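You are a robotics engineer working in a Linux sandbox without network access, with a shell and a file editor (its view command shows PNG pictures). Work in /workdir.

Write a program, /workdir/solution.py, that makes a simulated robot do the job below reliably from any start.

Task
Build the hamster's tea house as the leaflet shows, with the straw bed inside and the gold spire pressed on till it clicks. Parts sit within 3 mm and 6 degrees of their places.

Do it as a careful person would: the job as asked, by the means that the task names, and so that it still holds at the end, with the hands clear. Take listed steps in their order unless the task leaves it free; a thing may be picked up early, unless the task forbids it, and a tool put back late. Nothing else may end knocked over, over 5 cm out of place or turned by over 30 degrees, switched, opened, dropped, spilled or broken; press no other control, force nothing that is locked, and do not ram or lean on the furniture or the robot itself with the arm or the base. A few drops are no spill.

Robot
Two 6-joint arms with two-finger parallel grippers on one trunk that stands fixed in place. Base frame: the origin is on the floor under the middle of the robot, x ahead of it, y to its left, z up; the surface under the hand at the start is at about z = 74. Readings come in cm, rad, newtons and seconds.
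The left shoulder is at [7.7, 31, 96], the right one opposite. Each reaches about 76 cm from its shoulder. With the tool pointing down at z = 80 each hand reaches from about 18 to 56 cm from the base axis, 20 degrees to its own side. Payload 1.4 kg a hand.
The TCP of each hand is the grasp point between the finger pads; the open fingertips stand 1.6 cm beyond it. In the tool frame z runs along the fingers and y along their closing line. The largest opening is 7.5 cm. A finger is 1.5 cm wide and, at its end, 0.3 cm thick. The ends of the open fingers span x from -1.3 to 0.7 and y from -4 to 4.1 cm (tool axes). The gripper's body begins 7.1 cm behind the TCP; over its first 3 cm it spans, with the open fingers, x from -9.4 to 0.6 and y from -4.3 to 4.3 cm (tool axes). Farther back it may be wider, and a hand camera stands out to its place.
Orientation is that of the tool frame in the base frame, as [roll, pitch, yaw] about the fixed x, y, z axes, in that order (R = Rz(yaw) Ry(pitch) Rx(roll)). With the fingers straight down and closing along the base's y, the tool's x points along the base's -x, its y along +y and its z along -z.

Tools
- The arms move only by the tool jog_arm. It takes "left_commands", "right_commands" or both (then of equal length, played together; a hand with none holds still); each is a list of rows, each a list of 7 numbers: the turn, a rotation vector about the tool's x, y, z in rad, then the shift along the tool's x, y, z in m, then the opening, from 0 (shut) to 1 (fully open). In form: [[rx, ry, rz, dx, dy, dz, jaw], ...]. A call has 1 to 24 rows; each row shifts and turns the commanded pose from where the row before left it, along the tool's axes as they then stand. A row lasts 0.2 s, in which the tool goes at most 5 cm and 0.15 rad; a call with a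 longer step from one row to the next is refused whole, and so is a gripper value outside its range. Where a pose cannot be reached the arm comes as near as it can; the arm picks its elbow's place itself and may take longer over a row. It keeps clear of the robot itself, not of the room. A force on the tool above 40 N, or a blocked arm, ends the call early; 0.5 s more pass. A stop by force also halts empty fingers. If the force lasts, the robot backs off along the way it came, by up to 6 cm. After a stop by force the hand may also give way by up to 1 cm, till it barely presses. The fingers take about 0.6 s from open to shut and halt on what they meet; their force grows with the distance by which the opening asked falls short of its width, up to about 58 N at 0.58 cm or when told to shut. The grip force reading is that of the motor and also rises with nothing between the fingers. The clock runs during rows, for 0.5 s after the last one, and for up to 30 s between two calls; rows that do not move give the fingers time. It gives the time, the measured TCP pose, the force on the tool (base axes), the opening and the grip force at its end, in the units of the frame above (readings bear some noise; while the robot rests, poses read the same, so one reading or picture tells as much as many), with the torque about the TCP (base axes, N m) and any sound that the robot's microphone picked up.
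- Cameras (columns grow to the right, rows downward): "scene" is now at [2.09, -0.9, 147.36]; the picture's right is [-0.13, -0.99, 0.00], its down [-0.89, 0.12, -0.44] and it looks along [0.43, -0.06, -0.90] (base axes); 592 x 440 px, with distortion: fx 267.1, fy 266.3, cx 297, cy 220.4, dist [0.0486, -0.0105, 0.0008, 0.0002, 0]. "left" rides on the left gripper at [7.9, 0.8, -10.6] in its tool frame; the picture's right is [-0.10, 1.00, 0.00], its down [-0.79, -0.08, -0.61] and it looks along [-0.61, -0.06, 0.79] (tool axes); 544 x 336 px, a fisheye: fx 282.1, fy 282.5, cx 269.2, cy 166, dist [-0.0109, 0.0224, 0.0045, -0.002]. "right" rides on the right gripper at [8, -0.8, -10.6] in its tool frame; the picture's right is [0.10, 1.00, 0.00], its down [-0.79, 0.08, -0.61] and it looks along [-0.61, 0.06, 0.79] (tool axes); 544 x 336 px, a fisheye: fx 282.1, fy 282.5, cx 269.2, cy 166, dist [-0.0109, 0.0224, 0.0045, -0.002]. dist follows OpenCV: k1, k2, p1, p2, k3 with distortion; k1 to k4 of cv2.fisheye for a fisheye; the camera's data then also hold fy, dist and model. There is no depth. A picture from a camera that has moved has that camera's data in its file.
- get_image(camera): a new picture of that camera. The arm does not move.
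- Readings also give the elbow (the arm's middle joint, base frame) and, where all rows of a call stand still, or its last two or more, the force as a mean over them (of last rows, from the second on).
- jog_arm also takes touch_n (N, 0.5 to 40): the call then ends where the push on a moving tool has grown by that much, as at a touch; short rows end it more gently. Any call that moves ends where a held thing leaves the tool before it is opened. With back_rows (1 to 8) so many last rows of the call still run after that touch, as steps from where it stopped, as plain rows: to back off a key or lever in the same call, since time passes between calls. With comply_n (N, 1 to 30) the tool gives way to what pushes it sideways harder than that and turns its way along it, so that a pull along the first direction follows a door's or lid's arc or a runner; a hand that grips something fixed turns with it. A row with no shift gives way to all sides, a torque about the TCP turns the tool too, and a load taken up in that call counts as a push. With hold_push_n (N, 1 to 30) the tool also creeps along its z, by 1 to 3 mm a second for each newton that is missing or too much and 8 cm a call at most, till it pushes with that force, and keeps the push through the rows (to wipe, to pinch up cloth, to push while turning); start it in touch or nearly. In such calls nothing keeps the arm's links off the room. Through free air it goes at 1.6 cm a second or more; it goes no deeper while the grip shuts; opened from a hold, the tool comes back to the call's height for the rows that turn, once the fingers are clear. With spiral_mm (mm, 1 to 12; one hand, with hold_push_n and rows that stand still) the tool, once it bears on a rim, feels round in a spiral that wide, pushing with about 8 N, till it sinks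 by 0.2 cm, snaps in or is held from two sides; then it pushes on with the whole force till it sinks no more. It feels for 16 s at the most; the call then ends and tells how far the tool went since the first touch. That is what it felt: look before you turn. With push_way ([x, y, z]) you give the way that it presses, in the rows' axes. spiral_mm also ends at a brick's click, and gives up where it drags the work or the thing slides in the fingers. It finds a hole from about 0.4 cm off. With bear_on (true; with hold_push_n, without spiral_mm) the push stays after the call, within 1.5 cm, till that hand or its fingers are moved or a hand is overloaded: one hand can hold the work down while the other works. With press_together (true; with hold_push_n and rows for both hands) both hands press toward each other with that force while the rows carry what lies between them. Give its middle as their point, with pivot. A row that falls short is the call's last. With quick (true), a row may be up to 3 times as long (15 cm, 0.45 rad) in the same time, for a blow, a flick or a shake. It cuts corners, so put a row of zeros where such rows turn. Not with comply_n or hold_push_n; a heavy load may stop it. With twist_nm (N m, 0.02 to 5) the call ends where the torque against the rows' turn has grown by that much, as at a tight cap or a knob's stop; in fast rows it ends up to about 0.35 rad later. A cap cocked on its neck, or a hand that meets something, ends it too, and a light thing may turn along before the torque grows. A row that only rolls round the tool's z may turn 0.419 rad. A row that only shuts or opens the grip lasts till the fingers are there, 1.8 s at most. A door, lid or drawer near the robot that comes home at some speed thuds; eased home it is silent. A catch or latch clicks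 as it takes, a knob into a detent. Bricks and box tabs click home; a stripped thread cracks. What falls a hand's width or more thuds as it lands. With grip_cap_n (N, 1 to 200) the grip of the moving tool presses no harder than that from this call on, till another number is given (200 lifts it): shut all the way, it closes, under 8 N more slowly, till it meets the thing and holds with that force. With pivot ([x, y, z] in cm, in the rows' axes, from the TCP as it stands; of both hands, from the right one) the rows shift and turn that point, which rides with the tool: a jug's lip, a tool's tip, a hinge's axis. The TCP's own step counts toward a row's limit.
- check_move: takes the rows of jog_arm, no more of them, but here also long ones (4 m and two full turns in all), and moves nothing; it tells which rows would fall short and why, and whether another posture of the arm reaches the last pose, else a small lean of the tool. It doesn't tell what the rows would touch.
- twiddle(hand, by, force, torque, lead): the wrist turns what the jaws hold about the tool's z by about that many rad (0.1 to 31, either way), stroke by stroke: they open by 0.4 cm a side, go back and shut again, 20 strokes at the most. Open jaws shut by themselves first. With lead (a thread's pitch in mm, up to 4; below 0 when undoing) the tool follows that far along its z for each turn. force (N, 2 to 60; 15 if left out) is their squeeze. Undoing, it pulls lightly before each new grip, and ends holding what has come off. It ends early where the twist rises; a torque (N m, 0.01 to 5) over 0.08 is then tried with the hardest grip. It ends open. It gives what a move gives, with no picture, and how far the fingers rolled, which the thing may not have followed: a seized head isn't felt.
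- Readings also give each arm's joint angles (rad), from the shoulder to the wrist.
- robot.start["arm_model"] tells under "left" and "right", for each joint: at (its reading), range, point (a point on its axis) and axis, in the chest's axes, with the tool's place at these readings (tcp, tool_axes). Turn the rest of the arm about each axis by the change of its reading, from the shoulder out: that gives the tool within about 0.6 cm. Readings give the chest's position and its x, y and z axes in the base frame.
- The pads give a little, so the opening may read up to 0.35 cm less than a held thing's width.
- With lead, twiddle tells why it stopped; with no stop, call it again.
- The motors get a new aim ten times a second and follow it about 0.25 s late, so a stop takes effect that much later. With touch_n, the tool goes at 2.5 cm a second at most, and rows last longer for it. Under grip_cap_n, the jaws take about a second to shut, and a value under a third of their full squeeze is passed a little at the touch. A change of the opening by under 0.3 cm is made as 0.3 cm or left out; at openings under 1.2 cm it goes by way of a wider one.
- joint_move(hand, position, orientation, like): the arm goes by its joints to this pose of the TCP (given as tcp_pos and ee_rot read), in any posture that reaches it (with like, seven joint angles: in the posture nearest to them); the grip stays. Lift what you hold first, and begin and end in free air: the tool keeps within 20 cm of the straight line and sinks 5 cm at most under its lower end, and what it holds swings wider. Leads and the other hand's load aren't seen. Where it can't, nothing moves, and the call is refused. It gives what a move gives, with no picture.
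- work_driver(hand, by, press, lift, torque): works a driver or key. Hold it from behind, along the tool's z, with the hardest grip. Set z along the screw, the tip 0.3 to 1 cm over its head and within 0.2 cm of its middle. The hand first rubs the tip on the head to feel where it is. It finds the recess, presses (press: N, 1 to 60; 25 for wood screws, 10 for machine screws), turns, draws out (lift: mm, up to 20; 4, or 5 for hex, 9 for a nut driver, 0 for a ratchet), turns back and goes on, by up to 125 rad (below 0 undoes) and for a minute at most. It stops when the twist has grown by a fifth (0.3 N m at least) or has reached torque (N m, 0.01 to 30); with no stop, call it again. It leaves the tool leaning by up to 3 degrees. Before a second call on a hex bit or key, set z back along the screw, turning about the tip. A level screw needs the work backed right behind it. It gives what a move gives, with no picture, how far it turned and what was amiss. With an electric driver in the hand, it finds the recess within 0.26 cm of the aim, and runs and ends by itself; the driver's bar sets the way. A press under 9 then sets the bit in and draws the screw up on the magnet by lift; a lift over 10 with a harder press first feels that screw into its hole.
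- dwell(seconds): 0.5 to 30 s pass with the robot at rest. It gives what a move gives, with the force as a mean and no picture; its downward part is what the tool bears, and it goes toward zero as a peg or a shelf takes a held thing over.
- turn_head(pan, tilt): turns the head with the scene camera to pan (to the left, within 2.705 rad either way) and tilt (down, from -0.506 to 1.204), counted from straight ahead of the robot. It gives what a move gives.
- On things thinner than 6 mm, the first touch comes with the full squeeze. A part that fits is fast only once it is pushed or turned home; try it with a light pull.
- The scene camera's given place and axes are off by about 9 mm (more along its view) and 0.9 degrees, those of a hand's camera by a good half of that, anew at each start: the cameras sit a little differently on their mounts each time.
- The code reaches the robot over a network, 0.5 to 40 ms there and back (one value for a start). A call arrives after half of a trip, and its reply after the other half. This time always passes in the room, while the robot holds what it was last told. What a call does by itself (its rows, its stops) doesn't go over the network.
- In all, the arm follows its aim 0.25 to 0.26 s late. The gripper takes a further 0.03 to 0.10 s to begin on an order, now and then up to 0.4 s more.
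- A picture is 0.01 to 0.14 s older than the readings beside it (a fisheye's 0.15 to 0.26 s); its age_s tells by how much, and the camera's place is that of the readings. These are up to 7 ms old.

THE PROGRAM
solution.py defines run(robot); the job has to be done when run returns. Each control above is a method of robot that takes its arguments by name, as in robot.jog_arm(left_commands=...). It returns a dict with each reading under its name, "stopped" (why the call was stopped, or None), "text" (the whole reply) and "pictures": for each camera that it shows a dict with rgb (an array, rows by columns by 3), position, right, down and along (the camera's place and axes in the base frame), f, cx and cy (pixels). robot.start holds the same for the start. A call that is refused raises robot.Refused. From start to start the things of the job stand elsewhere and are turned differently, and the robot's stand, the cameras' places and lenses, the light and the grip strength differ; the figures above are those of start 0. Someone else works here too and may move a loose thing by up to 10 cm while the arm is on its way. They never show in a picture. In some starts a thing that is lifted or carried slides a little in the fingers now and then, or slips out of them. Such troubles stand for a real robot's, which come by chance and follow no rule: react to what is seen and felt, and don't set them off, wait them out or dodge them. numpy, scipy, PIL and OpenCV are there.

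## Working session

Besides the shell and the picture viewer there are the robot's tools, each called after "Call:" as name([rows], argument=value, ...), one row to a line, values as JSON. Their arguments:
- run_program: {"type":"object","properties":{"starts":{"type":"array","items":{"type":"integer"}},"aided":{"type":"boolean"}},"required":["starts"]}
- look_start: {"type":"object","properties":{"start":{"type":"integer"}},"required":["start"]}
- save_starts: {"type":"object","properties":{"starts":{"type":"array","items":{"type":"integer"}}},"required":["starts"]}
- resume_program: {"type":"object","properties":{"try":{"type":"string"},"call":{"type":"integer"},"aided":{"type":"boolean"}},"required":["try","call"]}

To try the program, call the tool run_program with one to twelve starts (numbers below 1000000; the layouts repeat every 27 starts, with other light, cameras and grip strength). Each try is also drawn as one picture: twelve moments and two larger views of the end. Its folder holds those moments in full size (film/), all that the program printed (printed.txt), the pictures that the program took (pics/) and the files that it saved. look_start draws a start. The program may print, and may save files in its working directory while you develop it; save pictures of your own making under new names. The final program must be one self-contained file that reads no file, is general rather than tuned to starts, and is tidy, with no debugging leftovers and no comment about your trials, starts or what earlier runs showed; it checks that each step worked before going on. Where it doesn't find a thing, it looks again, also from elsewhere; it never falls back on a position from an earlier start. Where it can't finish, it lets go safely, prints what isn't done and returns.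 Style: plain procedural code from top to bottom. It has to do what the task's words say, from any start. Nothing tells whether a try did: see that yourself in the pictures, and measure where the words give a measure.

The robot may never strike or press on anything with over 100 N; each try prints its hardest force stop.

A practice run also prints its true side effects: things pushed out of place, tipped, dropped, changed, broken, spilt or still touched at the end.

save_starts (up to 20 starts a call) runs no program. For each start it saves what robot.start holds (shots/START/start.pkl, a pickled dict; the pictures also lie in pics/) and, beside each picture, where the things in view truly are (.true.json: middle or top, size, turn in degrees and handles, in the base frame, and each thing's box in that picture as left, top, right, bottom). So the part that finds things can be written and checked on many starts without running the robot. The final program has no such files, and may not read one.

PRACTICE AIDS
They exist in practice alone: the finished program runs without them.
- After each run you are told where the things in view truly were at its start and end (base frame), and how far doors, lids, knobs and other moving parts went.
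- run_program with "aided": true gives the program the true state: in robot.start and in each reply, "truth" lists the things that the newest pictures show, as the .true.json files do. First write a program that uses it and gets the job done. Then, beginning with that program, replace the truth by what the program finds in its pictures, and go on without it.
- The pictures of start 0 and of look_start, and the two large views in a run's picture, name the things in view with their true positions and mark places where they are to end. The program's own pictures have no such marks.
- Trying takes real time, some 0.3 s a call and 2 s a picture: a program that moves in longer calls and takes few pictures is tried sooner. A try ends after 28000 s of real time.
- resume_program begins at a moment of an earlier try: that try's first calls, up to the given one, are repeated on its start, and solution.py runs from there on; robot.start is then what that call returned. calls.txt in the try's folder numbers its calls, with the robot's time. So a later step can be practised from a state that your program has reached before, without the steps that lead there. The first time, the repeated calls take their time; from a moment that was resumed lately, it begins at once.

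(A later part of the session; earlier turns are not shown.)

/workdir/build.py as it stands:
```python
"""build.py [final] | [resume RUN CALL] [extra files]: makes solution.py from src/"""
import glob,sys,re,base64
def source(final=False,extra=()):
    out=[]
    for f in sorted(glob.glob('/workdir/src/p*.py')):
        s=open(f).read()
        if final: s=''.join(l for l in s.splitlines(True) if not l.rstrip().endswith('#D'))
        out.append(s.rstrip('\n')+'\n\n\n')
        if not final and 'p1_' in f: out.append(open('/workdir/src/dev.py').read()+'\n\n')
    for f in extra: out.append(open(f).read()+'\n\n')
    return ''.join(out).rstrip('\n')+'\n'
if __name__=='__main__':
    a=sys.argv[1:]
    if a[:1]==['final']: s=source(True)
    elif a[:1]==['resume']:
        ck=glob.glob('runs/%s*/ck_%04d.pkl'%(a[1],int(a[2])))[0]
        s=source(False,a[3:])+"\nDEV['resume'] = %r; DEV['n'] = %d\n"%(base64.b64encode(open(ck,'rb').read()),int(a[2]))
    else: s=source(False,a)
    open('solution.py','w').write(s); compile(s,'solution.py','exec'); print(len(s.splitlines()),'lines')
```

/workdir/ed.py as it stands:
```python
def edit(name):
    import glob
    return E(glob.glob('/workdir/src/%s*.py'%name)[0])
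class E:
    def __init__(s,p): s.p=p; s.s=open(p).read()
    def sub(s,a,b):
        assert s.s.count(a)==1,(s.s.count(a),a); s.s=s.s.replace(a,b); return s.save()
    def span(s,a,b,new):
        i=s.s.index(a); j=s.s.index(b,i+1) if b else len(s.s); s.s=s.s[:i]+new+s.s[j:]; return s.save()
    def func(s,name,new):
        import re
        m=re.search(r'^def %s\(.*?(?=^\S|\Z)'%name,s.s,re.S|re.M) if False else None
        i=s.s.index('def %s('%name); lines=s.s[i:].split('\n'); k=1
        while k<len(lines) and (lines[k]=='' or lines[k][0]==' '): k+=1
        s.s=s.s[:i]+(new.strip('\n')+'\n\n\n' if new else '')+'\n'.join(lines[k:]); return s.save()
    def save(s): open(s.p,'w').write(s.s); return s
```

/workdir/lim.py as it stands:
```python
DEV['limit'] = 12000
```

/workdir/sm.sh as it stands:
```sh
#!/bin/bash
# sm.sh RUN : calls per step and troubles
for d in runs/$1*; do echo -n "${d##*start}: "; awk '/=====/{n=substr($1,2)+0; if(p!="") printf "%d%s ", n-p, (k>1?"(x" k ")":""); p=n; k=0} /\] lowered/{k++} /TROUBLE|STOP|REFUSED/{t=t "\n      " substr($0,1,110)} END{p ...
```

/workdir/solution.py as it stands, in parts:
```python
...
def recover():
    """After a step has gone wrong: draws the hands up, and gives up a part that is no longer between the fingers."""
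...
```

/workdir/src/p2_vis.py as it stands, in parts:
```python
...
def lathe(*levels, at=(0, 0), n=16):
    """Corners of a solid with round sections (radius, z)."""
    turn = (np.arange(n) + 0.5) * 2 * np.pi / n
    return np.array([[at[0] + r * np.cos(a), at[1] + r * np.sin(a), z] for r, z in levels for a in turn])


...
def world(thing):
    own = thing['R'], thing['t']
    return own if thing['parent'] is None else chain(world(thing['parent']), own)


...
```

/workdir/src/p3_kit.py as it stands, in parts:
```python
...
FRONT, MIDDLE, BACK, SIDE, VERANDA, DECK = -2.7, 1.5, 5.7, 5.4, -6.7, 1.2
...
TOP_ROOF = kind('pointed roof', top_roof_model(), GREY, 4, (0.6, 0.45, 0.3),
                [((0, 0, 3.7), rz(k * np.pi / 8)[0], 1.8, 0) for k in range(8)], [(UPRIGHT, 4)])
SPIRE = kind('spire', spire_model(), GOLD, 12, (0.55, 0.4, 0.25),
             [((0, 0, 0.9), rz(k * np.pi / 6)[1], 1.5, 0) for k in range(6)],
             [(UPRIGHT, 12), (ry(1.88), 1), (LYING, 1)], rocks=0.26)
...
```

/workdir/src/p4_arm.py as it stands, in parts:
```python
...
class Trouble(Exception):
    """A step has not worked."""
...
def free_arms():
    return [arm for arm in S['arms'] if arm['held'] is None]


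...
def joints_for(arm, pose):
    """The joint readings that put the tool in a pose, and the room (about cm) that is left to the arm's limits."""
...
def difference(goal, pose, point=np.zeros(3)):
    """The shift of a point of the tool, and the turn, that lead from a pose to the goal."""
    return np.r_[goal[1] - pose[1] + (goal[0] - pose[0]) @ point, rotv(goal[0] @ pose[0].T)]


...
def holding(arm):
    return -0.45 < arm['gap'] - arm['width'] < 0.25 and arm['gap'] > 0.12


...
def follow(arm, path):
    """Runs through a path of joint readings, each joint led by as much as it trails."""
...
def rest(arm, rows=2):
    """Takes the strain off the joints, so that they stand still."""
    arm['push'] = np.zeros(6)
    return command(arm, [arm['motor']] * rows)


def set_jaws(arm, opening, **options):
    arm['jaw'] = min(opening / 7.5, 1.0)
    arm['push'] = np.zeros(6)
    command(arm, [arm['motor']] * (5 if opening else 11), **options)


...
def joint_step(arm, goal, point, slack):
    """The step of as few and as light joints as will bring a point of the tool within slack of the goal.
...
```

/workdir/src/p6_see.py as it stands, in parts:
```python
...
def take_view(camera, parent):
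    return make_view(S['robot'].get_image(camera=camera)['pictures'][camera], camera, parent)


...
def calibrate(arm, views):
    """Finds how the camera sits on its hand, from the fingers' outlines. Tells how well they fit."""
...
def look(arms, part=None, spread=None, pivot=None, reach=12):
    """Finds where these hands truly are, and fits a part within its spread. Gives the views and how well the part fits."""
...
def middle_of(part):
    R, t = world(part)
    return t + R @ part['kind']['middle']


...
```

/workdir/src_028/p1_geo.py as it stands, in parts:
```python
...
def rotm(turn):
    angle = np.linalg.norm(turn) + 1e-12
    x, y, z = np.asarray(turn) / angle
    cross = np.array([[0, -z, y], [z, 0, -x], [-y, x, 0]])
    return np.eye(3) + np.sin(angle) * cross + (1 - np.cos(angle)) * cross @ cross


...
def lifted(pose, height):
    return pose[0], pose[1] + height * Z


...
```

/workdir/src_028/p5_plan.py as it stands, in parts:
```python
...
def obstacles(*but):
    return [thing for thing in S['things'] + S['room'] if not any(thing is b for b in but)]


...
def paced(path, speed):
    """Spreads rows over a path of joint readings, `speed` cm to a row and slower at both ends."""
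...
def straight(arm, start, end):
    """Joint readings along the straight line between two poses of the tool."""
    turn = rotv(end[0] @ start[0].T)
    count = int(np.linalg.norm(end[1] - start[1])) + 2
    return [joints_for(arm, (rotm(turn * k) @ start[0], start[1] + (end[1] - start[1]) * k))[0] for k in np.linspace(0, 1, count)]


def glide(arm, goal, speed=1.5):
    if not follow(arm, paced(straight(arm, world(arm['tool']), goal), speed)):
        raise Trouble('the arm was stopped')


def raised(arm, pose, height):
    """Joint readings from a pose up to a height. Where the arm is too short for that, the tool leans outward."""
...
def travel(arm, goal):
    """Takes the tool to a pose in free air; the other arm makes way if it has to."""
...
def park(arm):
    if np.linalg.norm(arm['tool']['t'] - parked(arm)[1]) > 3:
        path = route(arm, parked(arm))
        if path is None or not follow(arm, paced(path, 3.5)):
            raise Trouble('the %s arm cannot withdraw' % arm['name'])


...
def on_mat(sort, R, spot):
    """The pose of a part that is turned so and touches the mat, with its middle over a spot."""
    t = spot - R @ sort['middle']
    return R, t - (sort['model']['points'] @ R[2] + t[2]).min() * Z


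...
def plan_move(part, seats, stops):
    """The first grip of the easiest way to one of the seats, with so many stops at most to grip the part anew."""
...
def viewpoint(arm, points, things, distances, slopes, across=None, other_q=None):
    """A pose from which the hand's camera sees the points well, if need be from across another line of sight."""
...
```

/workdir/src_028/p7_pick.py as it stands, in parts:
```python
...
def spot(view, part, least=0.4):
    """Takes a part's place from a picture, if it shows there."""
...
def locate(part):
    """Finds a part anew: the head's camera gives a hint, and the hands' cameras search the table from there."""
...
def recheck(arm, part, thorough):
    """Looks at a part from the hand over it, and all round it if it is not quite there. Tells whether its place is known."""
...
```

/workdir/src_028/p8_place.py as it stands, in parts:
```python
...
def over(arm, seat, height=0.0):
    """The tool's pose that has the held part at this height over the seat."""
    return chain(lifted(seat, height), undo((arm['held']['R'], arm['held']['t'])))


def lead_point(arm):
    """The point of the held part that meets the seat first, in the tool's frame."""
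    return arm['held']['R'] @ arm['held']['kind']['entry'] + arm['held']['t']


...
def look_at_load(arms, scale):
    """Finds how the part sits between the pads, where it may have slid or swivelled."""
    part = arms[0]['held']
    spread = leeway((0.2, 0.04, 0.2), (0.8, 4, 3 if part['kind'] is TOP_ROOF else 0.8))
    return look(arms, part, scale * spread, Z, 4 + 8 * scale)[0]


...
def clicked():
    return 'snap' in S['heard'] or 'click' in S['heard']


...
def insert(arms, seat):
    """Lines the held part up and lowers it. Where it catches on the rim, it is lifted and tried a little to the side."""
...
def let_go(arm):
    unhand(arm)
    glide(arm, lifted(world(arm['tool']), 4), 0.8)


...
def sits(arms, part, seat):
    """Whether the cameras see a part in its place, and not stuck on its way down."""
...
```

```bash
cd /workdir && cat > e1.py <<'EOF'
from ed import edit
p5=edit('p5')
p5.sub('''def glide(arm, goal, speed=1.5):
    if not follow(arm, paced(straight(arm, world(arm['tool']), goal), speed)):
        raise Trouble('the arm was stopped')
''','''def glide(arm, goal, speed):
    if joints_for(arm, goal)[1] < 0:
        raise Trouble('the %s arm is too short' % arm['name'])
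    if not follow(arm, paced(straight(arm, world(arm['tool']), goal), speed)):
        raise Trouble('the arm was stopped')
''')
p5.sub('''def route(arm, goal):''','''def rise(arm, height, speed):
    pose = world(arm['tool'])
    if not follow(arm, paced(raised(arm, pose, pose[1][2] + height), speed)):
        raise Trouble('the arm was stopped')


def route(arm, goal):''')
p7=edit('p7')
p7.func('glance','''
def glance(part, point, again=True, slopes=(75, 60, 45), across=None):
    """Looks for a part with the camera of a hand that can see this point of the table; one that shows only at the
    picture's side gets a second look."""
    for arm in sorted(free_arms(), key=lambda arm: -arm['side'] * point[1]):
        pose = viewpoint(arm, point + lathe((2, 0.5), n=6), obstacles(part), (24, 28, 33), slopes, across)
        if pose is not None and route(arm, pose) is not None:
            travel(arm, pose)
            set_jaws(arm, 7.5)
            if not spot(look([arm])[0][0], part, 0.45):
                return False
            return not again or np.linalg.norm(middle_of(part) - point) < 7 or glance(part, middle_of(part), False)
    return False
''')
p7.sub('''            locate(part)
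        plan = plan_move(part, seats, 2)''','''            locate(part)
        thorough, axis = attempt == 0, part['R'][:, 2]
        if part['kind'] is SPIRE and axis[2] < 0.9:  # only from the side does it show whether its tip is down
            thorough = not glance(part, middle_of(part), False, (30, 40, 50), axis)
        plan = plan_move(part, seats, 2)''')
p7.sub("recheck(arm, part, attempt == 0 and not close)","recheck(arm, part, thorough and not close)")
p7.sub("glide(arm, lifted(world(arm['tool']), 4), 0.5)","rise(arm, 4, 0.5)")
p7.sub("glide(plan['arm'], lifted(world(plan['arm']['tool']), 3.5), 0.5)","rise(plan['arm'], 3.5, 0.5)")
p8=edit('p8')
p8.sub("(24, 28, 33, 39), (35, 25, 45, 55, 15),\n                     entry - world","(24, 28, 33, 39, 46, 53),\n                     (35, 25, 45, 55, 15, 5), entry - world")
p8.sub("(0.8, 4, 3 if part['kind'] is TOP_ROOF else 0.8))","(0.8, 2 if part['kind'] is SPIRE else 4, 3 if part['kind'] is TOP_ROOF else 0.8))")
p8.sub('''        if turn and not joint_step(arm, goal, point, 1.5 * slack).any():
            return
''','''        if turn and not joint_step(arm, goal, point, 1.5 * slack).any():
            return
        if joints_for(arm, over(arm, seat, seat[2] + height))[1] < 0.2:
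            raise Trouble('the seat is out of reach with this grip')
''')
p8.sub('''        look_at_load(arms, 0.4)


def lower''','''        look_at_load(arms, 0.4)
    if np.linalg.norm(difference(goal, world(arm['tool']), lead_point(arm))[:2]) > 0.4:
        raise Trouble('the %s cannot be lined up' % arm['held']['kind']['name'])


def lower''')
p8.sub("glide(arm, lifted(world(arm['tool']), max(mouth + pins + 1 - height, 0.5)), 0.5)","rise(arm, max(mouth + pins + 1 - height, 0.5), 0.5)")
p8.sub("glide(arm, lifted(world(arm['tool']), 4), 0.8)","rise(arm, 4, 0.8)")
p8.sub('''    let_go(arm)
    if not recheck(arm, part, True):''','''    let_go(arm)
    if part['R'][2, 2] > 0.9:
        part['R'], part['t'] = on_mat(part['kind'], rotm(np.cross(part['R'][:, 2], Z)) @ part['R'], middle_of(part) * [1, 1, 0])
    if not recheck(arm, part, True):''')
p8.span('''    insert(arms, seat)
    let_go(arm)''',None,'''    try:
        insert(arms, seat)
    except Trouble:
        if holding(arm):  # otherwise the part may yet have dropped into its seat
            raise
    let_go(arm)
    if not sits(arms, part, seat):
        rise(arm, 3, 1.5)
        if not sits(arms, part, seat):
            raise Trouble('the %s has not stayed in its place' % part['kind']['name'])
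    if part['kind'] is SPIRE and not clicked():
        raise Trouble('the spire has not clicked')
''')
p9=edit('p9')
p9.sub("glide(arm, lifted(world(arm['tool']), 2), 0.8)","rise(arm, 2, 0.8)")
p9.span('''        travel(arm, viewpoint(arm, np.array([[0, 4''','''        park(arm)


def steps''','''        for y in (4, 14, -4):
            travel(arm, viewpoint(arm, np.array([[0, y * arm['side'], DECK]]), [], (32, 35), (70, 60, 50)))
            rest(arm, 3)
            if calibrate(arm, [start_view, take_view(arm['name'], arm['eye'])]) > 0.55 and look([arm])[0][0]['share'] > 0.3:
                break
        else:
            raise Trouble('the %s hand does not recognise the board' % arm['name'])
''')
EOF
python3 e1.py && grep -n "glide(" src/*.py && python3 build.py lim.py && grep -h "mount" runs/028*/log.txt | head -30; cat last.py x2.py
```

```text
src/p5_plan.py:80:def glide(arm, goal, speed):
src/p7_pick.py:108:            glide(arm, lifted(pose, 1.8), 1.0)
src/p7_pick.py:118:    glide(arm, lifted(goal, 0.4), 0.7)
src/p8_place.py:78:            glide(arm, lifted(goal, 0.3), 0.8)
src/p8_place.py:176:    glide(arm, over(arm, seat, 0.8), 0.8)
src/p9_job.py:137:        glide(arm, lifted(world(arm['tool']), 0.2 - air), 0.8)
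2168 lines
[14] mount left 0.87 [-0.   -0.08 -0.52  0.    0.01  0.  ]
[21] mount right 0.90 [-0.33  0.22  0.18  0.    0.   -0.01]
[14] mount left 0.88 [-0.76 -0.54  0.71  0.01  0.   -0.  ]
[21] mount right 0.88 [-0.18 -0.2   0.02  0.    0.01 -0.  ]
[14] mount left 0.86 [ 0.29 -0.02  0.07 -0.01  0.   -0.  ]
[21] mount right 0.90 [-0.1   0.23  0.01 -0.    0.   -0.  ]
[14] mount left 0.48 [-0.51 -0.07  0.03 -0.   -0.01 -0.01]
[21] mount right 0.86 [-0.09 -0.04 -0.13  0.    0.   -0.02]
[14] mount left 0.92 [-0.12  0.37  0.52 -0.01  0.01  0.01]
[21] mount right 0.86 [-0.16 -0.61 -0.31  0.01  0.   -0.01]
[14] mount left 0.90 [-0.23 -0.01 -0.45  0.   -0.01  0.01]
[21] mount right 0.86 [ 0.5  -0.06  0.17 -0.01  0.01 -0.  ]
[14] mount left 0.86 [ 0.49 -0.2  -0.68 -0.    0.    0.  ]
[21] mount right 0.87 [ 0.06 -0.23 -0.32 -0.01  0.    0.01]
[14] mount left 0.89 [ 0.18 -0.28 -0.59 -0.   -0.   -0.  ]
[21] mount right 0.92 [-0.72  0.26  1.3  -0.   -0.    0.  ]
[14] mount left 0.88 [-0.03  0.01 -0.12  0.    0.01 -0.  ]
[21] mount right 0.83 [-0.12 -0.47  0.18  0.01  0.   -0.01]
[14] mount left 0.89 [ 0.78  0.2  -0.23 -0.01  0.01  0.  ]
[21] mount right 0.89 [ 0.39 -0.36 -0.65  0.01  0.   -0.01]
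[14] mount left 0.90 [ 0.04  0.04  0.12 -0.    0.01  0.  ]
[21] mount right 0.87 [-0.51  0.44 -0.04 -0.   -0.   -0.01]
[14] mount left 0.87 [ 0.5   0.29 -0.69 -0.01  0.01 -0.  ]
[21] mount right 0.91 [ 0.73 -0.07 -1.05  0.    0.01 -0.  ]
LAST = 1; SKIP = (); DEV['limit'] = 1500
def run(robot):
    robot = Recorder(robot); cv2.setNumThreads(1); done = []
    try:
        if DEV.get('resume'):
            S.update(loads(base64.b64decode(DEV['resume']))); S['robot'] = robot
        else:
            set_up(robot); survey(); S['next'] = 0; checkpoint('surveyed')
            late = [step[0] for step in steps()[-3:]]
            for k in (2, 1, 0): clear_the_way(late[k], late[k + 1:])
        for k, step in list(enumerate(steps()))[S['next']:LAST]:
            S['next'] = k
            if k in SKIP: continue
            checkpoint('step %d %s' % (k, step[0]['kind']['name']))
            install(*step); done.append(k)
        S['next'] = LAST
        for arm in S['arms']: park(arm)
        view = scene_view(); snap([view], outline(view, sights(), S['things'], 3), 'end')
    except Exception: log(traceback.format_exc()); print(traceback.format_exc()[-400:])
    checkpoint('end'); flush(); print('done', done)
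```

```bash
cd /workdir && cat > e1.py <<'EOF'
from ed import edit
p9=edit('p9')
p9.sub("> 0.55 and look","> 0.6 and look")
p9.sub('''    setbacks = 0
    for _ in range(14):
        try:
            arm = next''','''    setbacks, upset = 0, False
    for _ in range(14):
        try:
            if upset:
                recover()
                upset = False
            arm = next''')
p9.sub('''            setbacks += 1
            if setbacks > 7:
                raise
            recover()
''','''            setbacks, upset = setbacks + 1, True
            if setbacks > 7:
                raise
''')
EOF
python3 e1.py && python3 build.py lim.py && python3 -m pyflakes solution.py 2>/dev/null | head; cp -r src src_029
```

```text
2170 lines
```

Call:
run_program(starts=[14,15,16,17,20,22,23,25,26,62,78,90])

```text
start 14: the program ran to its end; ended at 1577 s after 1247 calls; force stops 0; side effects: none; picture: runs/029_start14/film.png
truly, at the start (base frame, cm): straw bed block middle [33.2, 35.0, 76.3], turned 97.0 degrees; grooved corner post middle [59.1, 29.0, 80.3], turned -90.0 degrees; grooved corner post middle [59.1, 34.8, 80.3], turned -90.0 degrees; grooved corner post middle [59.1, 40.6, 80.3], turned -90.0 degrees; grooved corner post middle [59.1, 46.4, 80.3], turned -90.0 degrees; paper-paned wall middle [52.5, 41.0, 79.2], turned -90.0 degrees; round-window wall middle [39.1, 33.5, 79.2], turned -90.0 degrees; round-window wall middle [39.1, 44.5, 79.2], turned -90.0 degrees; doorway wall middle [46.5, 32.5, 79.2], turned -90.0 degrees; wide lower roof middle [53.5, -9.0, 77.1], turned -90.0 degrees; red upper storey middle [61.4, -28.4, 77.0], turned 179.0 degrees; pointed top roof middle [40.0, -5.7, 78.2], turned -90.0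 degrees; veranda railing middle [44.8, -21.5, 77.5], turned -90.0 degrees; veranda railing middle [39.3, -21.5, 77.5], turned -90.0 degrees; gold roof spire middle [39.6, -14.9, 76.4], turned -45.0 degrees
truly, at the end (base frame, cm): straw bed block middle [48.9, 10.9, 77.5], turned -90.0 degrees; grooved corner post middle [53.1, 5.6, 80.5], turned -90.0 degrees; grooved corner post middle [44.7, 5.6, 80.5], turned -90.0 degrees; grooved corner post middle [53.1, 16.4, 80.5], turned -90.0 degrees; grooved corner post middle [44.7, 16.4, 80.5], turned -90.0 degrees; paper-paned wall middle [53.0, 11.0, 80.4], turned 90.0 degrees; round-window wall middle [48.9, 5.6, 80.4], turned -180.0 degrees; round-window wall middle [48.9, 16.4, 80.4], turned -180.0 degrees; doorway wall middle [44.6, 11.0, 80.4], turned 90.0 degrees; wide lower roof middle [48.9, 11.0, 84.8], turned -90.0 degrees; red upper storey middle [49.0, 10.9, 86.4], turned 90.0 degrees; pointed top roof middle [48.9, 10.9, 89.9], turned -90.0 degrees; veranda railing middle [40.6, 16.0, 77.7], turned -90.0 degrees; veranda railing middle [40.7, 6.0, 77.7], turned -90.0 degrees; gold roof spire middle [48.9, 10.9, 93.2], turned -162.0 degrees
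The tea house is built.

start 15: the program ran to its end; ended at 1594 s after 1289 calls; force stops 0; side effects: none; picture: runs/029_start15/film.png
truly, at the start (base frame, cm): straw bed block middle [33.1, 8.3, 76.3], turned -166.0 degrees; grooved corner post middle [59.1, 14.0, 80.3], turned -90.0 degrees; grooved corner post middle [59.1, 19.8, 80.3], turned -90.0 degrees; grooved corner post middle [59.1, 25.6, 80.3], turned -90.0 degrees; grooved corner post middle [59.1, 31.4, 80.3], turned -90.0 degrees; paper-paned wall middle [52.5, 26.0, 79.2], turned -90.0 degrees; round-window wall middle [39.1, 18.5, 79.2], turned -90.0 degrees; round-window wall middle [39.1, 29.5, 79.2], turned -90.0 degrees; doorway wall middle [46.5, 17.5, 79.2], turned -90.0 degrees; wide lower roof middle [53.5, -24.0, 77.1], turned -90.0 degrees; red upper storey middle [56.3, -45.2, 76.9], turned 68.0 degrees; pointed top roof middle [35.4, -20.5, 78.2], turned -114.0 degrees; veranda railing middle [44.8, -36.5, 77.5], turned -90.0 degrees; veranda railing middle [39.3, -36.5, 77.5], turned -90.0 degrees; gold roof spire middle [35.8, -29.1, 76.4], turned -54.0 degrees; tea house floor middle [47.3, -4.0, 76.4], turned -90.0 degrees
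truly, at the end (base frame, cm): straw bed block middle [48.8, -4.0, 77.5], turned 90.0 degrees; grooved corner post middle [53.1, -9.3, 80.5], turned -90.0 degrees; grooved corner post middle [44.7, -9.3, 80.5], turned 180.0 degrees; grooved corner post middle [53.1, 1.5, 80.5], turned -90.0 degrees; grooved corner post middle [44.7, 1.5, 80.5], turned -91.0 degrees; round-window wall middle [48.9, -9.3, 80.4], turned 180.0 degrees; round-window wall middle [48.9, 1.4, 80.4], turned 180.0 degrees; doorway wall middle [44.6, -3.9, 80.4], turned -90.0 degrees; wide lower roof middle [48.9, -4.0, 84.8], turned -90.0 degrees; red upper storey middle [49.0, -3.9, 86.4], turned 90.0 degrees; pointed top roof middle [48.9, -3.9, 89.9], turned -180.0 degrees; veranda railing middle [40.7, 1.1, 77.7], turned 90.0 degrees; veranda railing middle [40.6, -9.0, 77.7], turned 90.0 degrees; gold roof spire middle [48.9, -3.9, 93.2], turned -46.0 degrees
The tea house is built.

start 16: the program ran to its end; ended at 1562 s after 1107 calls; force stops 0; side effects: none; picture: runs/029_start16/film.png
truly, at the start (base frame, cm): straw bed block middle [52.0, 24.6, 76.3], turned -92.0 degrees; grooved corner post middle [59.1, 24.0, 80.3], turned -90.0 degrees; grooved corner post middle [59.1, 29.8, 80.3], turned -90.0 degrees; grooved corner post middle [59.1, 35.6, 80.3], turned -90.0 degrees; grooved corner post middle [59.1, 41.4, 80.3], turned -90.0 degrees; paper-paned wall middle [52.5, 36.0, 79.2], turned -90.0 degrees; round-window wall middle [39.1, 28.5, 79.2], turned -90.0 degrees; round-window wall middle [39.1, 39.5, 79.2], turned -90.0 degrees; doorway wall middle [46.5, 27.5, 79.2], turned -90.0 degrees; wide lower roof middle [53.5, -14.0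, 77.1], turned -90.0 degrees; red upper storey middle [53.3, -35.1, 76.8], turned 80.0 degrees; pointed top roof middle [35.4, -10.2, 78.2], turned -117.0 degrees; veranda railing middle [44.8, -26.5, 77.5], turned -90.0 degrees; veranda railing middle [39.3, -26.5, 77.5], turned -90.0 degrees; gold roof spire middle [47.4, -32.5, 76.4], turned -105.0 degrees
truly, at the end (base frame, cm): straw bed block middle [48.7, 6.1, 77.5], turned -90.0 degrees; grooved corner post middle [53.0, 0.7, 80.5], turned -90.0 degrees; grooved corner post middle [44.6, 0.6, 80.5], turned -90.0 degrees; grooved corner post middle [53.0, 11.5, 80.5], turned -90.0 degrees; grooved corner post middle [44.5, 11.5, 80.5], turned -90.0 degrees; paper-paned wall middle [53.0, 6.1, 80.4], turned -90.0 degrees; round-window wall middle [48.7, 0.6, 80.4], turned 0.0 degrees; round-window wall middle [48.7, 11.4, 80.4], turned -180.0 degrees; doorway wall middle [44.6, 6.1, 80.4], turned -90.0 degrees; wide lower roof middle [48.7, 6.1, 84.8], turned -90.0 degrees; red upper storey middle [48.7, 6.1, 86.4], turned -180.0 degrees; pointed top roof middle [48.7, 6.1, 89.9], turned -90.0 degrees; veranda railing middle [40.6, 11.0, 77.7], turned -90.0 degrees; veranda railing middle [40.6, 1.0, 77.7], turned -90.0 degrees; gold roof spire middle [48.7, 6.1, 93.2], turned 144.0 degrees
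The tea house is built.

start 17: the program ran to its end; ended at 1569 s after 1172 calls; force stops 0; side effects: none; picture: runs/029_start17/film.png
truly, at the start (base frame, cm): straw bed block middle [52.9, 20.3, 76.3], turned 175.0 degrees; grooved corner post middle [59.1, 24.0, 80.3], turned -90.0 degrees; grooved corner post middle [59.1, 29.8, 80.3], turned -90.0 degrees; grooved corner post middle [59.1, 35.6, 80.3], turned -90.0 degrees; grooved corner post middle [59.1, 41.4, 80.3], turned -90.0 degrees; paper-paned wall middle [52.5, 36.0, 79.2], turned -90.0 degrees; round-window wall middle [39.1, 28.5, 79.2], turned -90.0 degrees; round-window wall middle [39.1, 39.5, 79.2], turned -90.0 degrees; doorway wall middle [46.5, 27.5, 79.2], turned -90.0 degrees; wide lower roof middle [53.5, -14.0, 77.1], turned -90.0 degrees; red upper storey middle [63.5, -29.8, 77.1], turned -108.0 degrees; pointed top roof middle [33.8, -9.2, 78.2], turned -134.0 degrees; veranda railing middle [44.8, -26.5, 77.5], turned -90.0 degrees; veranda railing middle [39.3, -26.5, 77.5], turned -90.0 degrees; gold roof spire middle [33.6, 3.9, 76.4], turned 63.0 degrees
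truly, at the end (base frame, cm): straw bed block middle [48.8, 5.9, 77.5], turned 89.0 degrees; grooved corner post middle [53.1, 0.6, 80.5], turned -90.0 degrees; grooved corner post middle [44.7, 0.6, 80.5], turned -90.0 degrees; grooved corner post middle [53.1, 11.4, 80.5], turned -90.0 degrees; grooved corner post middle [44.6, 11.4, 80.5], turned -90.0 degrees; paper-paned wall middle [53.1, 6.0, 80.4], turned 90.0 degrees; round-window wall middle [48.9, 0.6, 80.4], turned 0.0 degrees; round-window wall middle [48.8, 11.4, 80.4], turned 180.0 degrees; doorway wall middle [44.7, 6.0, 80.4], turned -90.0 degrees; wide lower roof middle [48.9, 6.1, 84.8], turned -90.0 degrees; red upper storey middle [49.0, 6.1, 86.4], turned -90.0 degrees; pointed top roof middle [49.0, 6.1, 89.9], turned -90.0 degrees; veranda railing middle [40.7, 11.0, 77.7], turned -90.0 degrees; veranda railing middle [40.6, 1.0, 77.7], turned -90.0 degrees; gold roof spire middle [49.0, 6.1, 93.2], turned -101.0 degrees
The tea house is built.

start 20: the program ran to its end; ended at 1644 s after 1297 calls; force stops 0; side effects: none; picture: runs/029_start20/film.png
truly, at the start (base frame, cm): straw bed block middle [34.2, 17.8, 76.3], turned -75.0 degrees; grooved corner post middle [59.1, 9.0, 80.3], turned -90.0 degrees; grooved corner post middle [59.1, 14.8, 80.3], turned -90.0 degrees; grooved corner post middle [59.1, 20.6, 80.3], turned -90.0 degrees; grooved corner post middle [59.1, 26.4, 80.3], turned -90.0 degrees; paper-paned wall middle [52.5, 21.0, 79.2], turned -90.0 degrees; round-window wall middle [39.1, 13.5, 79.2], turned -90.0 degrees; round-window wall middle [39.1, 24.5, 79.2], turned -90.0 degrees; doorway wall middle [46.5, 12.5, 79.2],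 turned -90.0 degrees; wide lower roof middle [58.4, -41.9, 77.1], turned -133.0 degrees; red upper storey middle [34.1, -38.0, 77.5], turned 153.0 degrees; pointed top roof middle [34.3, -27.2, 78.2], turned 110.0 degrees; veranda railing middle [44.8, -41.5, 77.5], turned -90.0 degrees; veranda railing middle [39.3, -41.5, 77.5], turned -90.0 degrees; gold roof spire middle [54.7, -25.2, 76.4], turned 160.0 degrees
truly, at the end (base frame, cm): straw bed block middle [48.8, -9.0, 77.5], turned -89.0 degrees; grooved corner post middle [53.1, -14.4, 80.5], turned -90.0 degrees; grooved corner post middle [44.7, -14.4, 80.5], turned 179.0 degrees; grooved corner post middle [53.1, -3.6, 80.5], turned -90.0 degrees; grooved corner post middle [44.7, -3.6, 80.5], turned -90.0 degrees; round-window wall middle [48.9, -14.4, 80.4], turned 180.0 degrees; round-window wall middle [48.8, -3.6, 80.4], turned 0.0 degrees; doorway wall middle [44.7, -8.9, 80.4], turned -90.0 degrees; wide lower roof middle [48.9, -9.0, 84.8], turned -90.0 degrees; red upper storey middle [48.9, -9.1, 86.4], turned 90.0 degrees; pointed top roof middle [49.0, -9.1, 89.9], turned 0.0 degrees; veranda railing middle [40.6, -4.0, 77.7], turned 90.0 degrees; veranda railing middle [40.6, -14.0, 77.7], turned 90.0 degrees; gold roof spire middle [49.0, -9.1, 93.2], turned -37.0 degrees
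The tea house is built.

start 22: the program ran to its end; ended at 1139 s after 899 calls; force stops 0; side effects: none; picture: runs/029_start22/film.png
truly, at the start (base frame, cm): straw bed block middle [46.0, 36.6, 75.7], turned 129.0 degrees; grooved corner post middle [54.1, 14.0, 80.3], turned -90.0 degrees; grooved corner post middle [54.1, 19.8, 80.3], turned -90.0 degrees; grooved corner post middle [54.1, 25.6, 80.3], turned -90.0 degrees; grooved corner post middle [54.1, 31.4, 80.3], turned -90.0 degrees; paper-paned wall middle [47.5, 26.0, 79.2], turned -90.0 degrees; round-window wall middle [34.1, 18.5, 79.2], turned -90.0 degrees; round-window wall middle [34.1, 29.5, 79.2], turned -90.0 degrees; doorway wall middle [41.5, 17.5, 79.2], turned -90.0 degrees; wide lower roof middle [48.5, -24.0, 77.1], turned -90.0 degrees; red upper storey middle [48.0, -40.5, 77.5], turned 150.0 degrees; pointed top roof middle [33.8, -20.5, 78.2], turned -90.0 degrees; veranda railing middle [39.8, -36.5, 77.5], turned -90.0 degrees; veranda railing middle [34.3, -36.5, 77.5], turned -90.0 degrees; gold roof spire middle [27.9, -39.6, 76.4], turned 45.0 degrees; tea house floor middle [42.3, -4.0, 76.4], turned -90.0 degrees
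truly, at the end (base frame, cm): straw bed block middle [43.7, -3.9, 77.5], turned 90.0 degrees; grooved corner post middle [47.9, -9.4, 80.5], turned -89.0 degrees; grooved corner post middle [39.5, -9.4, 80.5], turned -180.0 degrees; grooved corner post middle [48.0, 1.5, 80.5], turned -90.0 degrees; grooved corner post middle [39.6, 1.4, 80.5], turned -91.0 degrees; paper-paned wall middle [47.9, -3.9, 80.4], turned -90.0 degrees; round-window wall middle [43.7, -9.4, 80.4], turned -180.0 degrees; round-window wall middle [43.7, 1.4, 80.4], turned -179.0 degrees; doorway wall middle [39.5, -4.0, 80.4], turned -90.0 degrees; wide lower roof middle [48.5, -24.0, 77.1], turned -90.0 degrees; red upper storey middle [48.0, -40.5, 77.5], turned 149.0 degrees; pointed top roof middle [33.8, -20.5, 78.2], turned -90.0 degrees; veranda railing middle [35.6, 1.1, 77.7], turned 90.0 degrees; veranda railing middle [39.2, -36.2, 78.6], turned 90.0 degrees; gold roof spire middle [27.9, -39.6, 76.4], turned 45.0 degrees
Stopped: the left arm was stopped on its way. Not in place: railing, wide roof, storey, pointed roof, spire.

start 23: the program ran to its end; ended at 1767 s after 1322 calls; force stops 0; side effects: none; picture: runs/029_start23/film.png
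truly, at the start (base frame, cm): straw bed block middle [36.6, 24.5, 76.3], turned -90.0 degrees; grooved corner post middle [59.1, 29.0, 80.3], turned -90.0 degrees; grooved corner post middle [59.1, 34.8, 80.3], turned -90.0 degrees; grooved corner post middle [59.1, 40.6, 80.3], turned -90.0 degrees; grooved corner post middle [59.1, 46.4, 80.3], turned -90.0 degrees; paper-paned wall middle [52.5, 41.0, 79.2], turned -90.0 degrees; round-window wall middle [39.1, 33.5, 79.2], turned -90.0 degrees; round-window wall middle [39.1, 44.5, 79.2], turned -90.0 degrees; doorway wall middle [46.5, 32.5, 79.2], turned -90.0 degrees; wide lower roof middle [53.5, -9.0, 77.1], turned -90.0 degrees; red upper storey middle [57.2, -26.9, 77.5], turned 75.0 degrees; pointed top roof middle [38.8, -5.5, 78.2], turned -90.0 degrees; veranda railing middle [44.8, -21.5, 77.5], turned -90.0 degrees; veranda railing middle [39.3, -21.5, 77.5], turned -90.0 degrees; gold roof spire middle [36.6, 7.5, 76.4], turned 4.0 degrees
truly, at the end (base frame, cm): straw bed block middle [48.8, 11.1, 77.5], turned -90.0 degrees; grooved corner post middle [53.1, 5.6, 80.5], turned -90.0 degrees; grooved corner post middle [44.7, 5.6, 80.5], turned -90.0 degrees; grooved corner post middle [53.1, 16.4, 80.5], turned -90.0 degrees; grooved corner post middle [44.6, 16.4, 80.5], turned -90.0 degrees; paper-paned wall middle [53.0, 10.9, 80.4], turned 90.0 degrees; round-window wall middle [48.9, 5.6, 80.4], turned 180.0 degrees; round-window wall middle [48.9, 16.4, 80.4], turned 180.0 degrees; doorway wall middle [44.7, 10.9, 80.4], turned 90.0 degrees; wide lower roof middle [48.9, 10.9, 84.8], turned -90.0 degrees; red upper storey middle [48.8, 10.9, 86.4], turned 0.0 degrees; pointed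 top roof middle [48.9, 10.8, 89.9], turned -90.0 degrees; veranda railing middle [40.6, 16.0, 77.7], turned -90.0 degrees; veranda railing middle [40.6, 6.0, 77.7], turned -90.0 degrees; gold roof spire middle [48.9, 10.8, 93.2], turned -60.0 degrees
The tea house is built.

start 25: the program ran to its end; ended at 2312 s after 1564 calls; force stops 0; side effects: none; picture: runs/029_start25/film.png
truly, at the start (base frame, cm): straw bed block middle [28.5, 20.9, 76.3], turned 51.0 degrees; grooved corner post middle [54.1, 29.0, 80.3], turned -90.0 degrees; grooved corner post middle [54.1, 34.8, 80.3], turned -90.0 degrees; grooved corner post middle [54.1, 40.6, 80.3], turned -90.0 degrees; grooved corner post middle [54.1, 46.4, 80.3], turned -90.0 degrees; paper-paned wall middle [47.5, 41.0, 79.2], turned -90.0 degrees; round-window wall middle [34.1, 33.5, 79.2], turned -90.0 degrees; round-window wall middle [34.1, 44.5, 79.2], turned -90.0 degrees; doorway wall middle [41.5, 32.5, 79.2], turned -90.0 degrees; wide lower roof middle [49.2, -12.6, 77.1], turned -85.0 degrees; red upper storey middle [29.5, -14.6, 77.5], turned 115.0 degrees; pointed top roof middle [33.8, -5.5, 78.2], turned -90.0 degrees; veranda railing middle [39.8, -21.5, 77.5], turned -90.0 degrees; veranda railing middle [34.3, -21.5, 77.5], turned -90.0 degrees; gold roof spire middle [35.4, 1.3, 76.4], turned 111.0 degrees; tea house floor middle [42.3, 11.0, 76.4], turned -90.0 degrees
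truly, at the end (base frame, cm): straw bed block middle [43.8, 11.1, 77.5], turned 90.0 degrees; grooved corner post middle [48.1, 5.7, 80.5], turned -90.0 degrees; grooved corner post middle [39.7, 5.7, 80.5], turned -90.0 degrees; grooved corner post middle [48.1, 16.5, 80.5], turned -90.0 degrees; grooved corner post middle [39.7, 16.5, 80.5], turned -90.0 degrees; paper-paned wall middle [48.1, 11.2, 80.4], turned 90.0 degrees; round-window wall middle [43.9, 5.7, 80.4], turned 180.0 degrees; doorway wall middle [39.7, 11.2, 80.4], turned 91.0 degrees; wide lower roof middle [43.9, 11.1, 84.8], turned -90.0 degrees; red upper storey middle [44.0, 11.1, 86.4], turned -180.0 degrees; pointed top roof middle [43.9, 11.1, 89.9], turned -90.0 degrees; veranda railing middle [35.7, 16.1, 77.7], turned -90.0 degrees; veranda railing middle [35.7, 6.1, 77.7], turned -90.0 degrees; gold roof spire middle [43.9, 11.1, 93.2], turned 19.0 degrees; tea house floor middle [42.3, 11.1, 76.4], turned -90.0 degrees; tea house kit board middle [42.3, 11.0, 75.4], turned -90.0 degrees
The tea house is built.

start 26: the program ran to its end; ended at 1826 s after 1315 calls; force stops 0; side effects: none; picture: runs/029_start26/film.png
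truly, at the start (base frame, cm): straw bed block middle [52.6, 43.1, 76.3], turned 162.0 degrees; grooved corner post middle [64.1, 24.0, 80.3], turned -90.0 degrees; grooved corner post middle [64.1, 29.8, 80.3], turned -90.0 degrees; grooved corner post middle [64.1, 35.6, 80.3], turned -90.0 degrees; grooved corner post middle [64.1, 41.4, 80.3], turned -90.0 degrees; paper-paned wall middle [57.5, 36.0, 79.2], turned -90.0 degrees; round-window wall middle [44.1, 28.5, 79.2], turned -90.0 degrees; round-window wall middle [44.1, 39.5, 79.2], turned -90.0 degrees; doorway wall middle [51.5, 27.5, 79.2], turned -90.0 degrees; wide lower roof middle [58.5, -14.0, 77.1], turned -90.0 degrees; red upper storey middle [56.7, -26.6, 77.5], turned -11.0 degrees; pointed top roof middle [38.9, -1.6, 78.2], turned 0.0 degrees; veranda railing middle [49.8, -26.5, 77.5], turned -90.0 degrees; veranda railing middle [44.3, -26.5, 77.5], turned -90.0 degrees; gold roof spire middle [41.0, -28.4, 76.4], turned -52.0 degrees; tea house floor middle [52.3, 6.0, 76.4], turned -90.0 degrees
truly, at the end (base frame, cm): straw bed block middle [53.8, 6.0, 77.5], turned 90.0 degrees; grooved corner post middle [58.1, 0.5, 80.5], turned -90.0 degrees; grooved corner post middle [49.7, 0.6, 80.5], turned -90.0 degrees; grooved corner post middle [58.1, 11.4, 80.5], turned -90.0 degrees; grooved corner post middle [49.7, 11.4, 80.5], turned -90.0 degrees; paper-paned wall middle [58.1, 5.9, 80.4], turned -90.0 degrees; round-window wall middle [53.9, 0.6, 80.4], turned 179.0 degrees; round-window wall middle [53.9, 11.4, 80.4], turned 180.0 degrees; doorway wall middle [49.7, 5.9, 80.4], turned -90.0 degrees; wide lower roof middle [53.9, 5.9, 84.8], turned -90.0 degrees; red upper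 storey middle [54.0, 5.9, 86.4], turned 0.0 degrees; pointed top roof middle [54.0, 5.8, 89.9], turned 0.0 degrees; veranda railing middle [45.6, 11.0, 77.7], turned -90.0 degrees; veranda railing middle [45.7, 0.9, 77.7], turned -90.0 degrees; gold roof spire middle [54.0, 5.8, 93.2], turned 126.0 degrees
The tea house is built.

start 62: the program ran to its end; ended at 1876 s after 1343 calls; force stops 0; side effects: none; picture: runs/029_start62/film.png
truly, at the start (base frame, cm): straw bed block middle [46.8, 8.8, 76.3], turned 95.0 degrees; grooved corner post middle [54.1, 14.0, 80.3], turned -90.0 degrees; grooved corner post middle [54.1, 19.8, 80.3], turned -90.0 degrees; grooved corner post middle [54.1, 25.6, 80.3], turned -90.0 degrees; grooved corner post middle [54.1, 31.4, 80.3], turned -90.0 degrees; paper-paned wall middle [47.5, 26.0, 79.2], turned -90.0 degrees; round-window wall middle [34.1, 18.5, 79.2], turned -90.0 degrees; round-window wall middle [34.1, 29.5, 79.2], turned -90.0 degrees; doorway wall middle [41.5, 17.5, 79.2], turned -90.0 degrees; wide lower roof middle [48.5, -24.0, 77.1], turned -90.0 degrees; red upper storey middle [44.6, -46.7, 76.5], turned 104.0 degrees; pointed top roof middle [30.0, -21.5, 78.2], turned -170.0 degrees; veranda railing middle [39.8, -36.5, 77.5], turned -90.0 degrees; veranda railing middle [34.3, -36.5, 77.5], turned -90.0 degrees; gold roof spire middle [61.2, -40.0, 74.6], turned -153.0 degrees; tea house floor middle [42.3, -4.0, 76.4], turned -90.0 degrees
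truly, at the end (base frame, cm): straw bed block middle [43.8, -4.0, 77.5], turned 90.0 degrees; grooved corner post middle [48.1, -9.4, 80.5], turned -90.0 degrees; grooved corner post middle [39.7, -9.4, 80.5], turned 180.0 degrees; grooved corner post middle [48.1, 1.5, 80.5], turned -90.0 degrees; grooved corner post middle [39.7, 1.4, 80.5], turned -90.0 degrees; round-window wall middle [43.9, -9.4, 80.4], turned -180.0 degrees; round-window wall middle [43.8, 1.5, 80.4], turned 0.0 degrees; doorway wall middle [39.7, -4.0, 80.4], turned -90.0 degrees; wide lower roof middle [43.9, -4.0, 84.8], turned -90.0 degrees; red upper storey middle [43.9, -4.1, 86.4], turned -90.0 degrees; pointed top roof middle [43.8, -4.1, 89.9], turned -90.0 degrees; veranda railing middle [35.6, 1.1, 77.7], turned 90.0 degrees; veranda railing middle [35.7, -8.9, 77.7], turned 90.0 degrees; gold roof spire middle [43.8, -4.1, 93.2], turned 21.0 degrees
The tea house is built.

start 78: the program ran to its end; ended at 1056 s after 826 calls; force stops 0; side effects: none; picture: runs/029_start78/film.png
truly, at the start (base frame, cm): straw bed block middle [22.7, -11.9, 76.3], turned 124.0 degrees; grooved corner post middle [49.1, 9.0, 80.3], turned -90.0 degrees; grooved corner post middle [49.1, 14.8, 80.3], turned -90.0 degrees; grooved corner post middle [49.1, 20.6, 80.3], turned -90.0 degrees; grooved corner post middle [49.1, 26.4, 80.3], turned -90.0 degrees; paper-paned wall middle [42.5, 21.0, 79.2], turned -90.0 degrees; round-window wall middle [29.1, 13.5, 79.2], turned -90.0 degrees; round-window wall middle [29.1, 24.5, 79.2], turned -90.0 degrees; doorway wall middle [36.5, 12.5, 79.2], turned -90.0 degrees; wide lower roof middle [43.5, -29.0, 77.1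], turned -90.0 degrees; red upper storey middle [34.6, -50.4, 76.7], turned -172.0 degrees; pointed top roof middle [23.0, -25.3, 78.2], turned -164.0 degrees; veranda railing middle [34.8, -41.5, 77.5], turned -90.0 degrees; veranda railing middle [29.3, -41.5, 77.5], turned -90.0 degrees; gold roof spire middle [34.5, -37.1, 76.4], turned -2.0 degrees; tea house floor middle [37.3, -9.0, 76.4], turned -90.0 degrees
truly, at the end (base frame, cm): straw bed block middle [38.9, -8.9, 77.5], turned 90.0 degrees; grooved corner post middle [43.0, -14.3, 80.5], turned -178.0 degrees; grooved corner post middle [34.6, -14.3, 80.5], turned 178.0 degrees; grooved corner post middle [43.0, -3.5, 80.5], turned -90.0 degrees; grooved corner post middle [34.6, -3.5, 80.5], turned 180.0 degrees; paper-paned wall middle [43.0, -8.9, 80.4], turned -90.0 degrees; round-window wall middle [38.7, -14.4, 80.4], turned -180.0 degrees; round-window wall middle [38.7, -3.5, 80.4], turned 180.0 degrees; doorway wall middle [34.7, -8.9, 80.4], turned -90.0 degrees; wide lower roof middle [43.5, -29.0, 77.1], turned -90.0 degrees; red upper storey middle [34.6, -50.4, 76.7], turned -173.0 degrees; pointed top roof middle [23.0, -25.3, 78.2], turned -164.0 degrees; veranda railing middle [30.7, -3.9, 77.7], turned 90.0 degrees; veranda railing middle [28.8, -41.0, 78.6], turned -90.0 degrees; gold roof spire middle [34.5, -37.1, 76.4], turned -2.0 degrees; tea house floor middle [37.3, -8.9, 76.4], turned -90.0 degrees
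Stopped: the left arm was stopped on its way. Not in place: railing, wide roof, storey, pointed roof, spire.

start 90: the program ran to its end; ended at 1858 s after 1415 calls; force stops 0; side effects: none; picture: runs/029_start90/film.png
truly, at the start (base frame, cm): straw bed block middle [33.9, 11.0, 76.3], turned 124.0 degrees; grooved corner post middle [59.1, 9.0, 80.3], turned -90.0 degrees; grooved corner post middle [59.1, 14.8, 80.3], turned -90.0 degrees; grooved corner post middle [59.1, 20.6, 80.3], turned -90.0 degrees; grooved corner post middle [59.1, 26.4, 80.3], turned -90.0 degrees; paper-paned wall middle [52.5, 21.0, 79.2], turned -90.0 degrees; round-window wall middle [39.1, 13.5, 79.2], turned -90.0 degrees; round-window wall middle [39.1, 24.5, 79.2], turned -90.0 degrees; doorway wall middle [46.5, 12.5, 79.2], turned -90.0 degrees; wide lower roof middle [57.9, -46.4, 76.8], turned 77.0 degrees; red upper storey middle [42.5, -50.4, 76.7], turned -82.0 degrees; pointed top roof middle [38.8, -25.5, 78.2], turned -90.0 degrees; veranda railing middle [44.8, -41.5, 77.5], turned -90.0 degrees; veranda railing middle [39.3, -41.5, 77.5], turned -90.0 degrees; gold roof spire middle [34.2, -18.8, 76.4], turned 11.0 degrees; tea house floor middle [47.3, -9.0, 76.4], turned -90.0 degrees
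truly, at the end (base frame, cm): straw bed block middle [48.8, -9.0, 77.5], turned 90.0 degrees; grooved corner post middle [53.1, -14.3, 80.5], turned -90.0 degrees; grooved corner post middle [44.6, -14.4, 80.5], turned 180.0 degrees; grooved corner post middle [53.1, -3.5, 80.5], turned -90.0 degrees; grooved corner post middle [44.7, -3.5, 80.5], turned -90.0 degrees; round-window wall middle [48.9, -14.4, 80.4], turned 180.0 degrees; round-window wall middle [48.9, -3.5, 80.4], turned 0.0 degrees; doorway wall middle [44.7, -8.9, 80.4], turned -90.0 degrees; wide lower roof middle [48.9, -8.9, 84.8], turned 90.0 degrees; red upper storey middle [49.0, -8.9, 86.4], turned 0.0 degrees; pointed top roof middle [49.0, -9.0, 89.9], turned -90.0 degrees; veranda railing middle [40.6, -3.9, 77.7], turned 90.0 degrees; veranda railing middle [40.7, -14.0, 77.7], turned 90.0 degrees; gold roof spire middle [49.0, -9.0, 93.2], turned 140.0 degrees
The tea house is built.
```

```bash
cd /workdir && ./sm.sh 029 8 2>&1 | cut -c1-220 | head -120
```

```text
14: 11 77 87 58 86(x2) 60 74 64 55 61 63 55 153(x3) 115 92 112 | real 2232.77
      [947] TROUBLE the seat is out of reach with this grip
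      [1061] STOP left stopped in row 10 (left hand): the held thing left the tool; the commanded pose is now the me
      [1062] TROUBLE the pointed roof has slipped from the fingers
15: 11 53 148(x2) 53 54 77 64 81 101 91 82 88(x2) 65 82 92 123 | real 2304.92
16: 6 52 69 49 64 46 75 69 61 76 82 64 78 68 54 170 | real 2197.68
17: 12 61 66 63 52 62 92 85 84 60 62 63 70 87 76 153 | real 2320.56
20: 6 50 153(x2) 104 53 61 60 71 76 150(x3) 58 56 69 77 62 167(x2) | real 2468.51
22: 6 64 90 62 69 49 65 81 74 69 79 167 | real 1484.41
      [748] STOP left None ["left hand out of reach, approached as far as the arm can: row 7 (row 7: the arm would m
      [750] STOP left None ["left hand out of reach, approached as far as the arm can: row 2 (row 2: the arm would m
      [752] STOP left None ["left hand out of reach, approached as far as the arm can: row 2 (row 2: the arm would m
      [753] TROUBLE the left arm was stopped on its way
      [759] STOP left None ["left hand out of reach, approached as far as the arm can: row 2 (row 2: the arm would m
      [761] STOP left None ["left hand out of reach, approached as far as the arm can: row 2 (row 2: the arm would m
      [763] STOP left None ["left hand out of reach, approached as far as the arm can: row 2 (row 2: the arm would m
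23: 7 70 79 108(x2) 99(x2) 54 79 84 67 60 65 71 155 66 58 174 | real 2858.40
      [962] TROUBLE the wide roof cannot be lined up
25: 12 48 60 60 61 64 80 64 63 69 90 85 61 70 67 586 | real 5973.54
      [1245] TROUBLE the spire cannot be drawn clear
26: 6 73 84 48 57 48 92(x2) 53 71 170(x2) 59 78 66 68 81 237(x2) | real 2659.85
      [669] TROUBLE the wall cannot be lined up
      [1138] TROUBLE the spire does not lie still
62: 38 59 62 49 56 50 78 71 90 88 107(x2) 121 60 74 66 250 | real 2898.44
      [797] STOP left None ["left hand out of reach, approached as far as the arm can: row 7 (row 7: the arm would m
      [799] STOP left None ["left hand out of reach, approached as far as the arm can: row 1 (row 1: the arm would m
      [801] STOP left None ["left hand out of reach, approached as far as the arm can: row 1 (row 1: the arm would m
      [802] TROUBLE the left arm was stopped on its way
      [808] STOP left None ["left hand out of reach, approached as far as the arm can: row 1 (row 1: the arm would m
      [810] STOP left None ["left hand out of reach, approached as far as the arm can: row 1 (row 1: the arm would m
      [812] STOP left None ["left hand out of reach, approached as far as the arm can: row 2 (row 2: the arm would m
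78: 6 38 65 70 76 66 55 84 74 85 61 122 | real 1413.54
      [722] STOP left None ["left hand out of reach, approached as far as the arm can: row 5 (row 5: the arm would m
      [724] STOP left None ["left hand out of reach, approached as far as the arm can: row 1 (row 1: the arm would m
      [726] STOP left None ["left hand out of reach, approached as far as the arm can: row 1 (row 1: the arm would m
      [727] TROUBLE the left arm was stopped on its way
      [733] STOP left None ["left hand out of reach, approached as far as the arm can: row 1 (row 1: the arm would m
      [735] STOP left None ["left hand out of reach, approached as far as the arm can: row 1 (row 1: the arm would m
      [737] STOP left None ["left hand out of reach, approached as far as the arm can: row 1 (row 1: the arm would m
90: 6 62 133(x2) 130(x2) 73 45 62 102 85 179(x3) 60 62 76 66 74 176 | real 2791.67
      [248] TROUBLE the seat is out of reach with this grip
```

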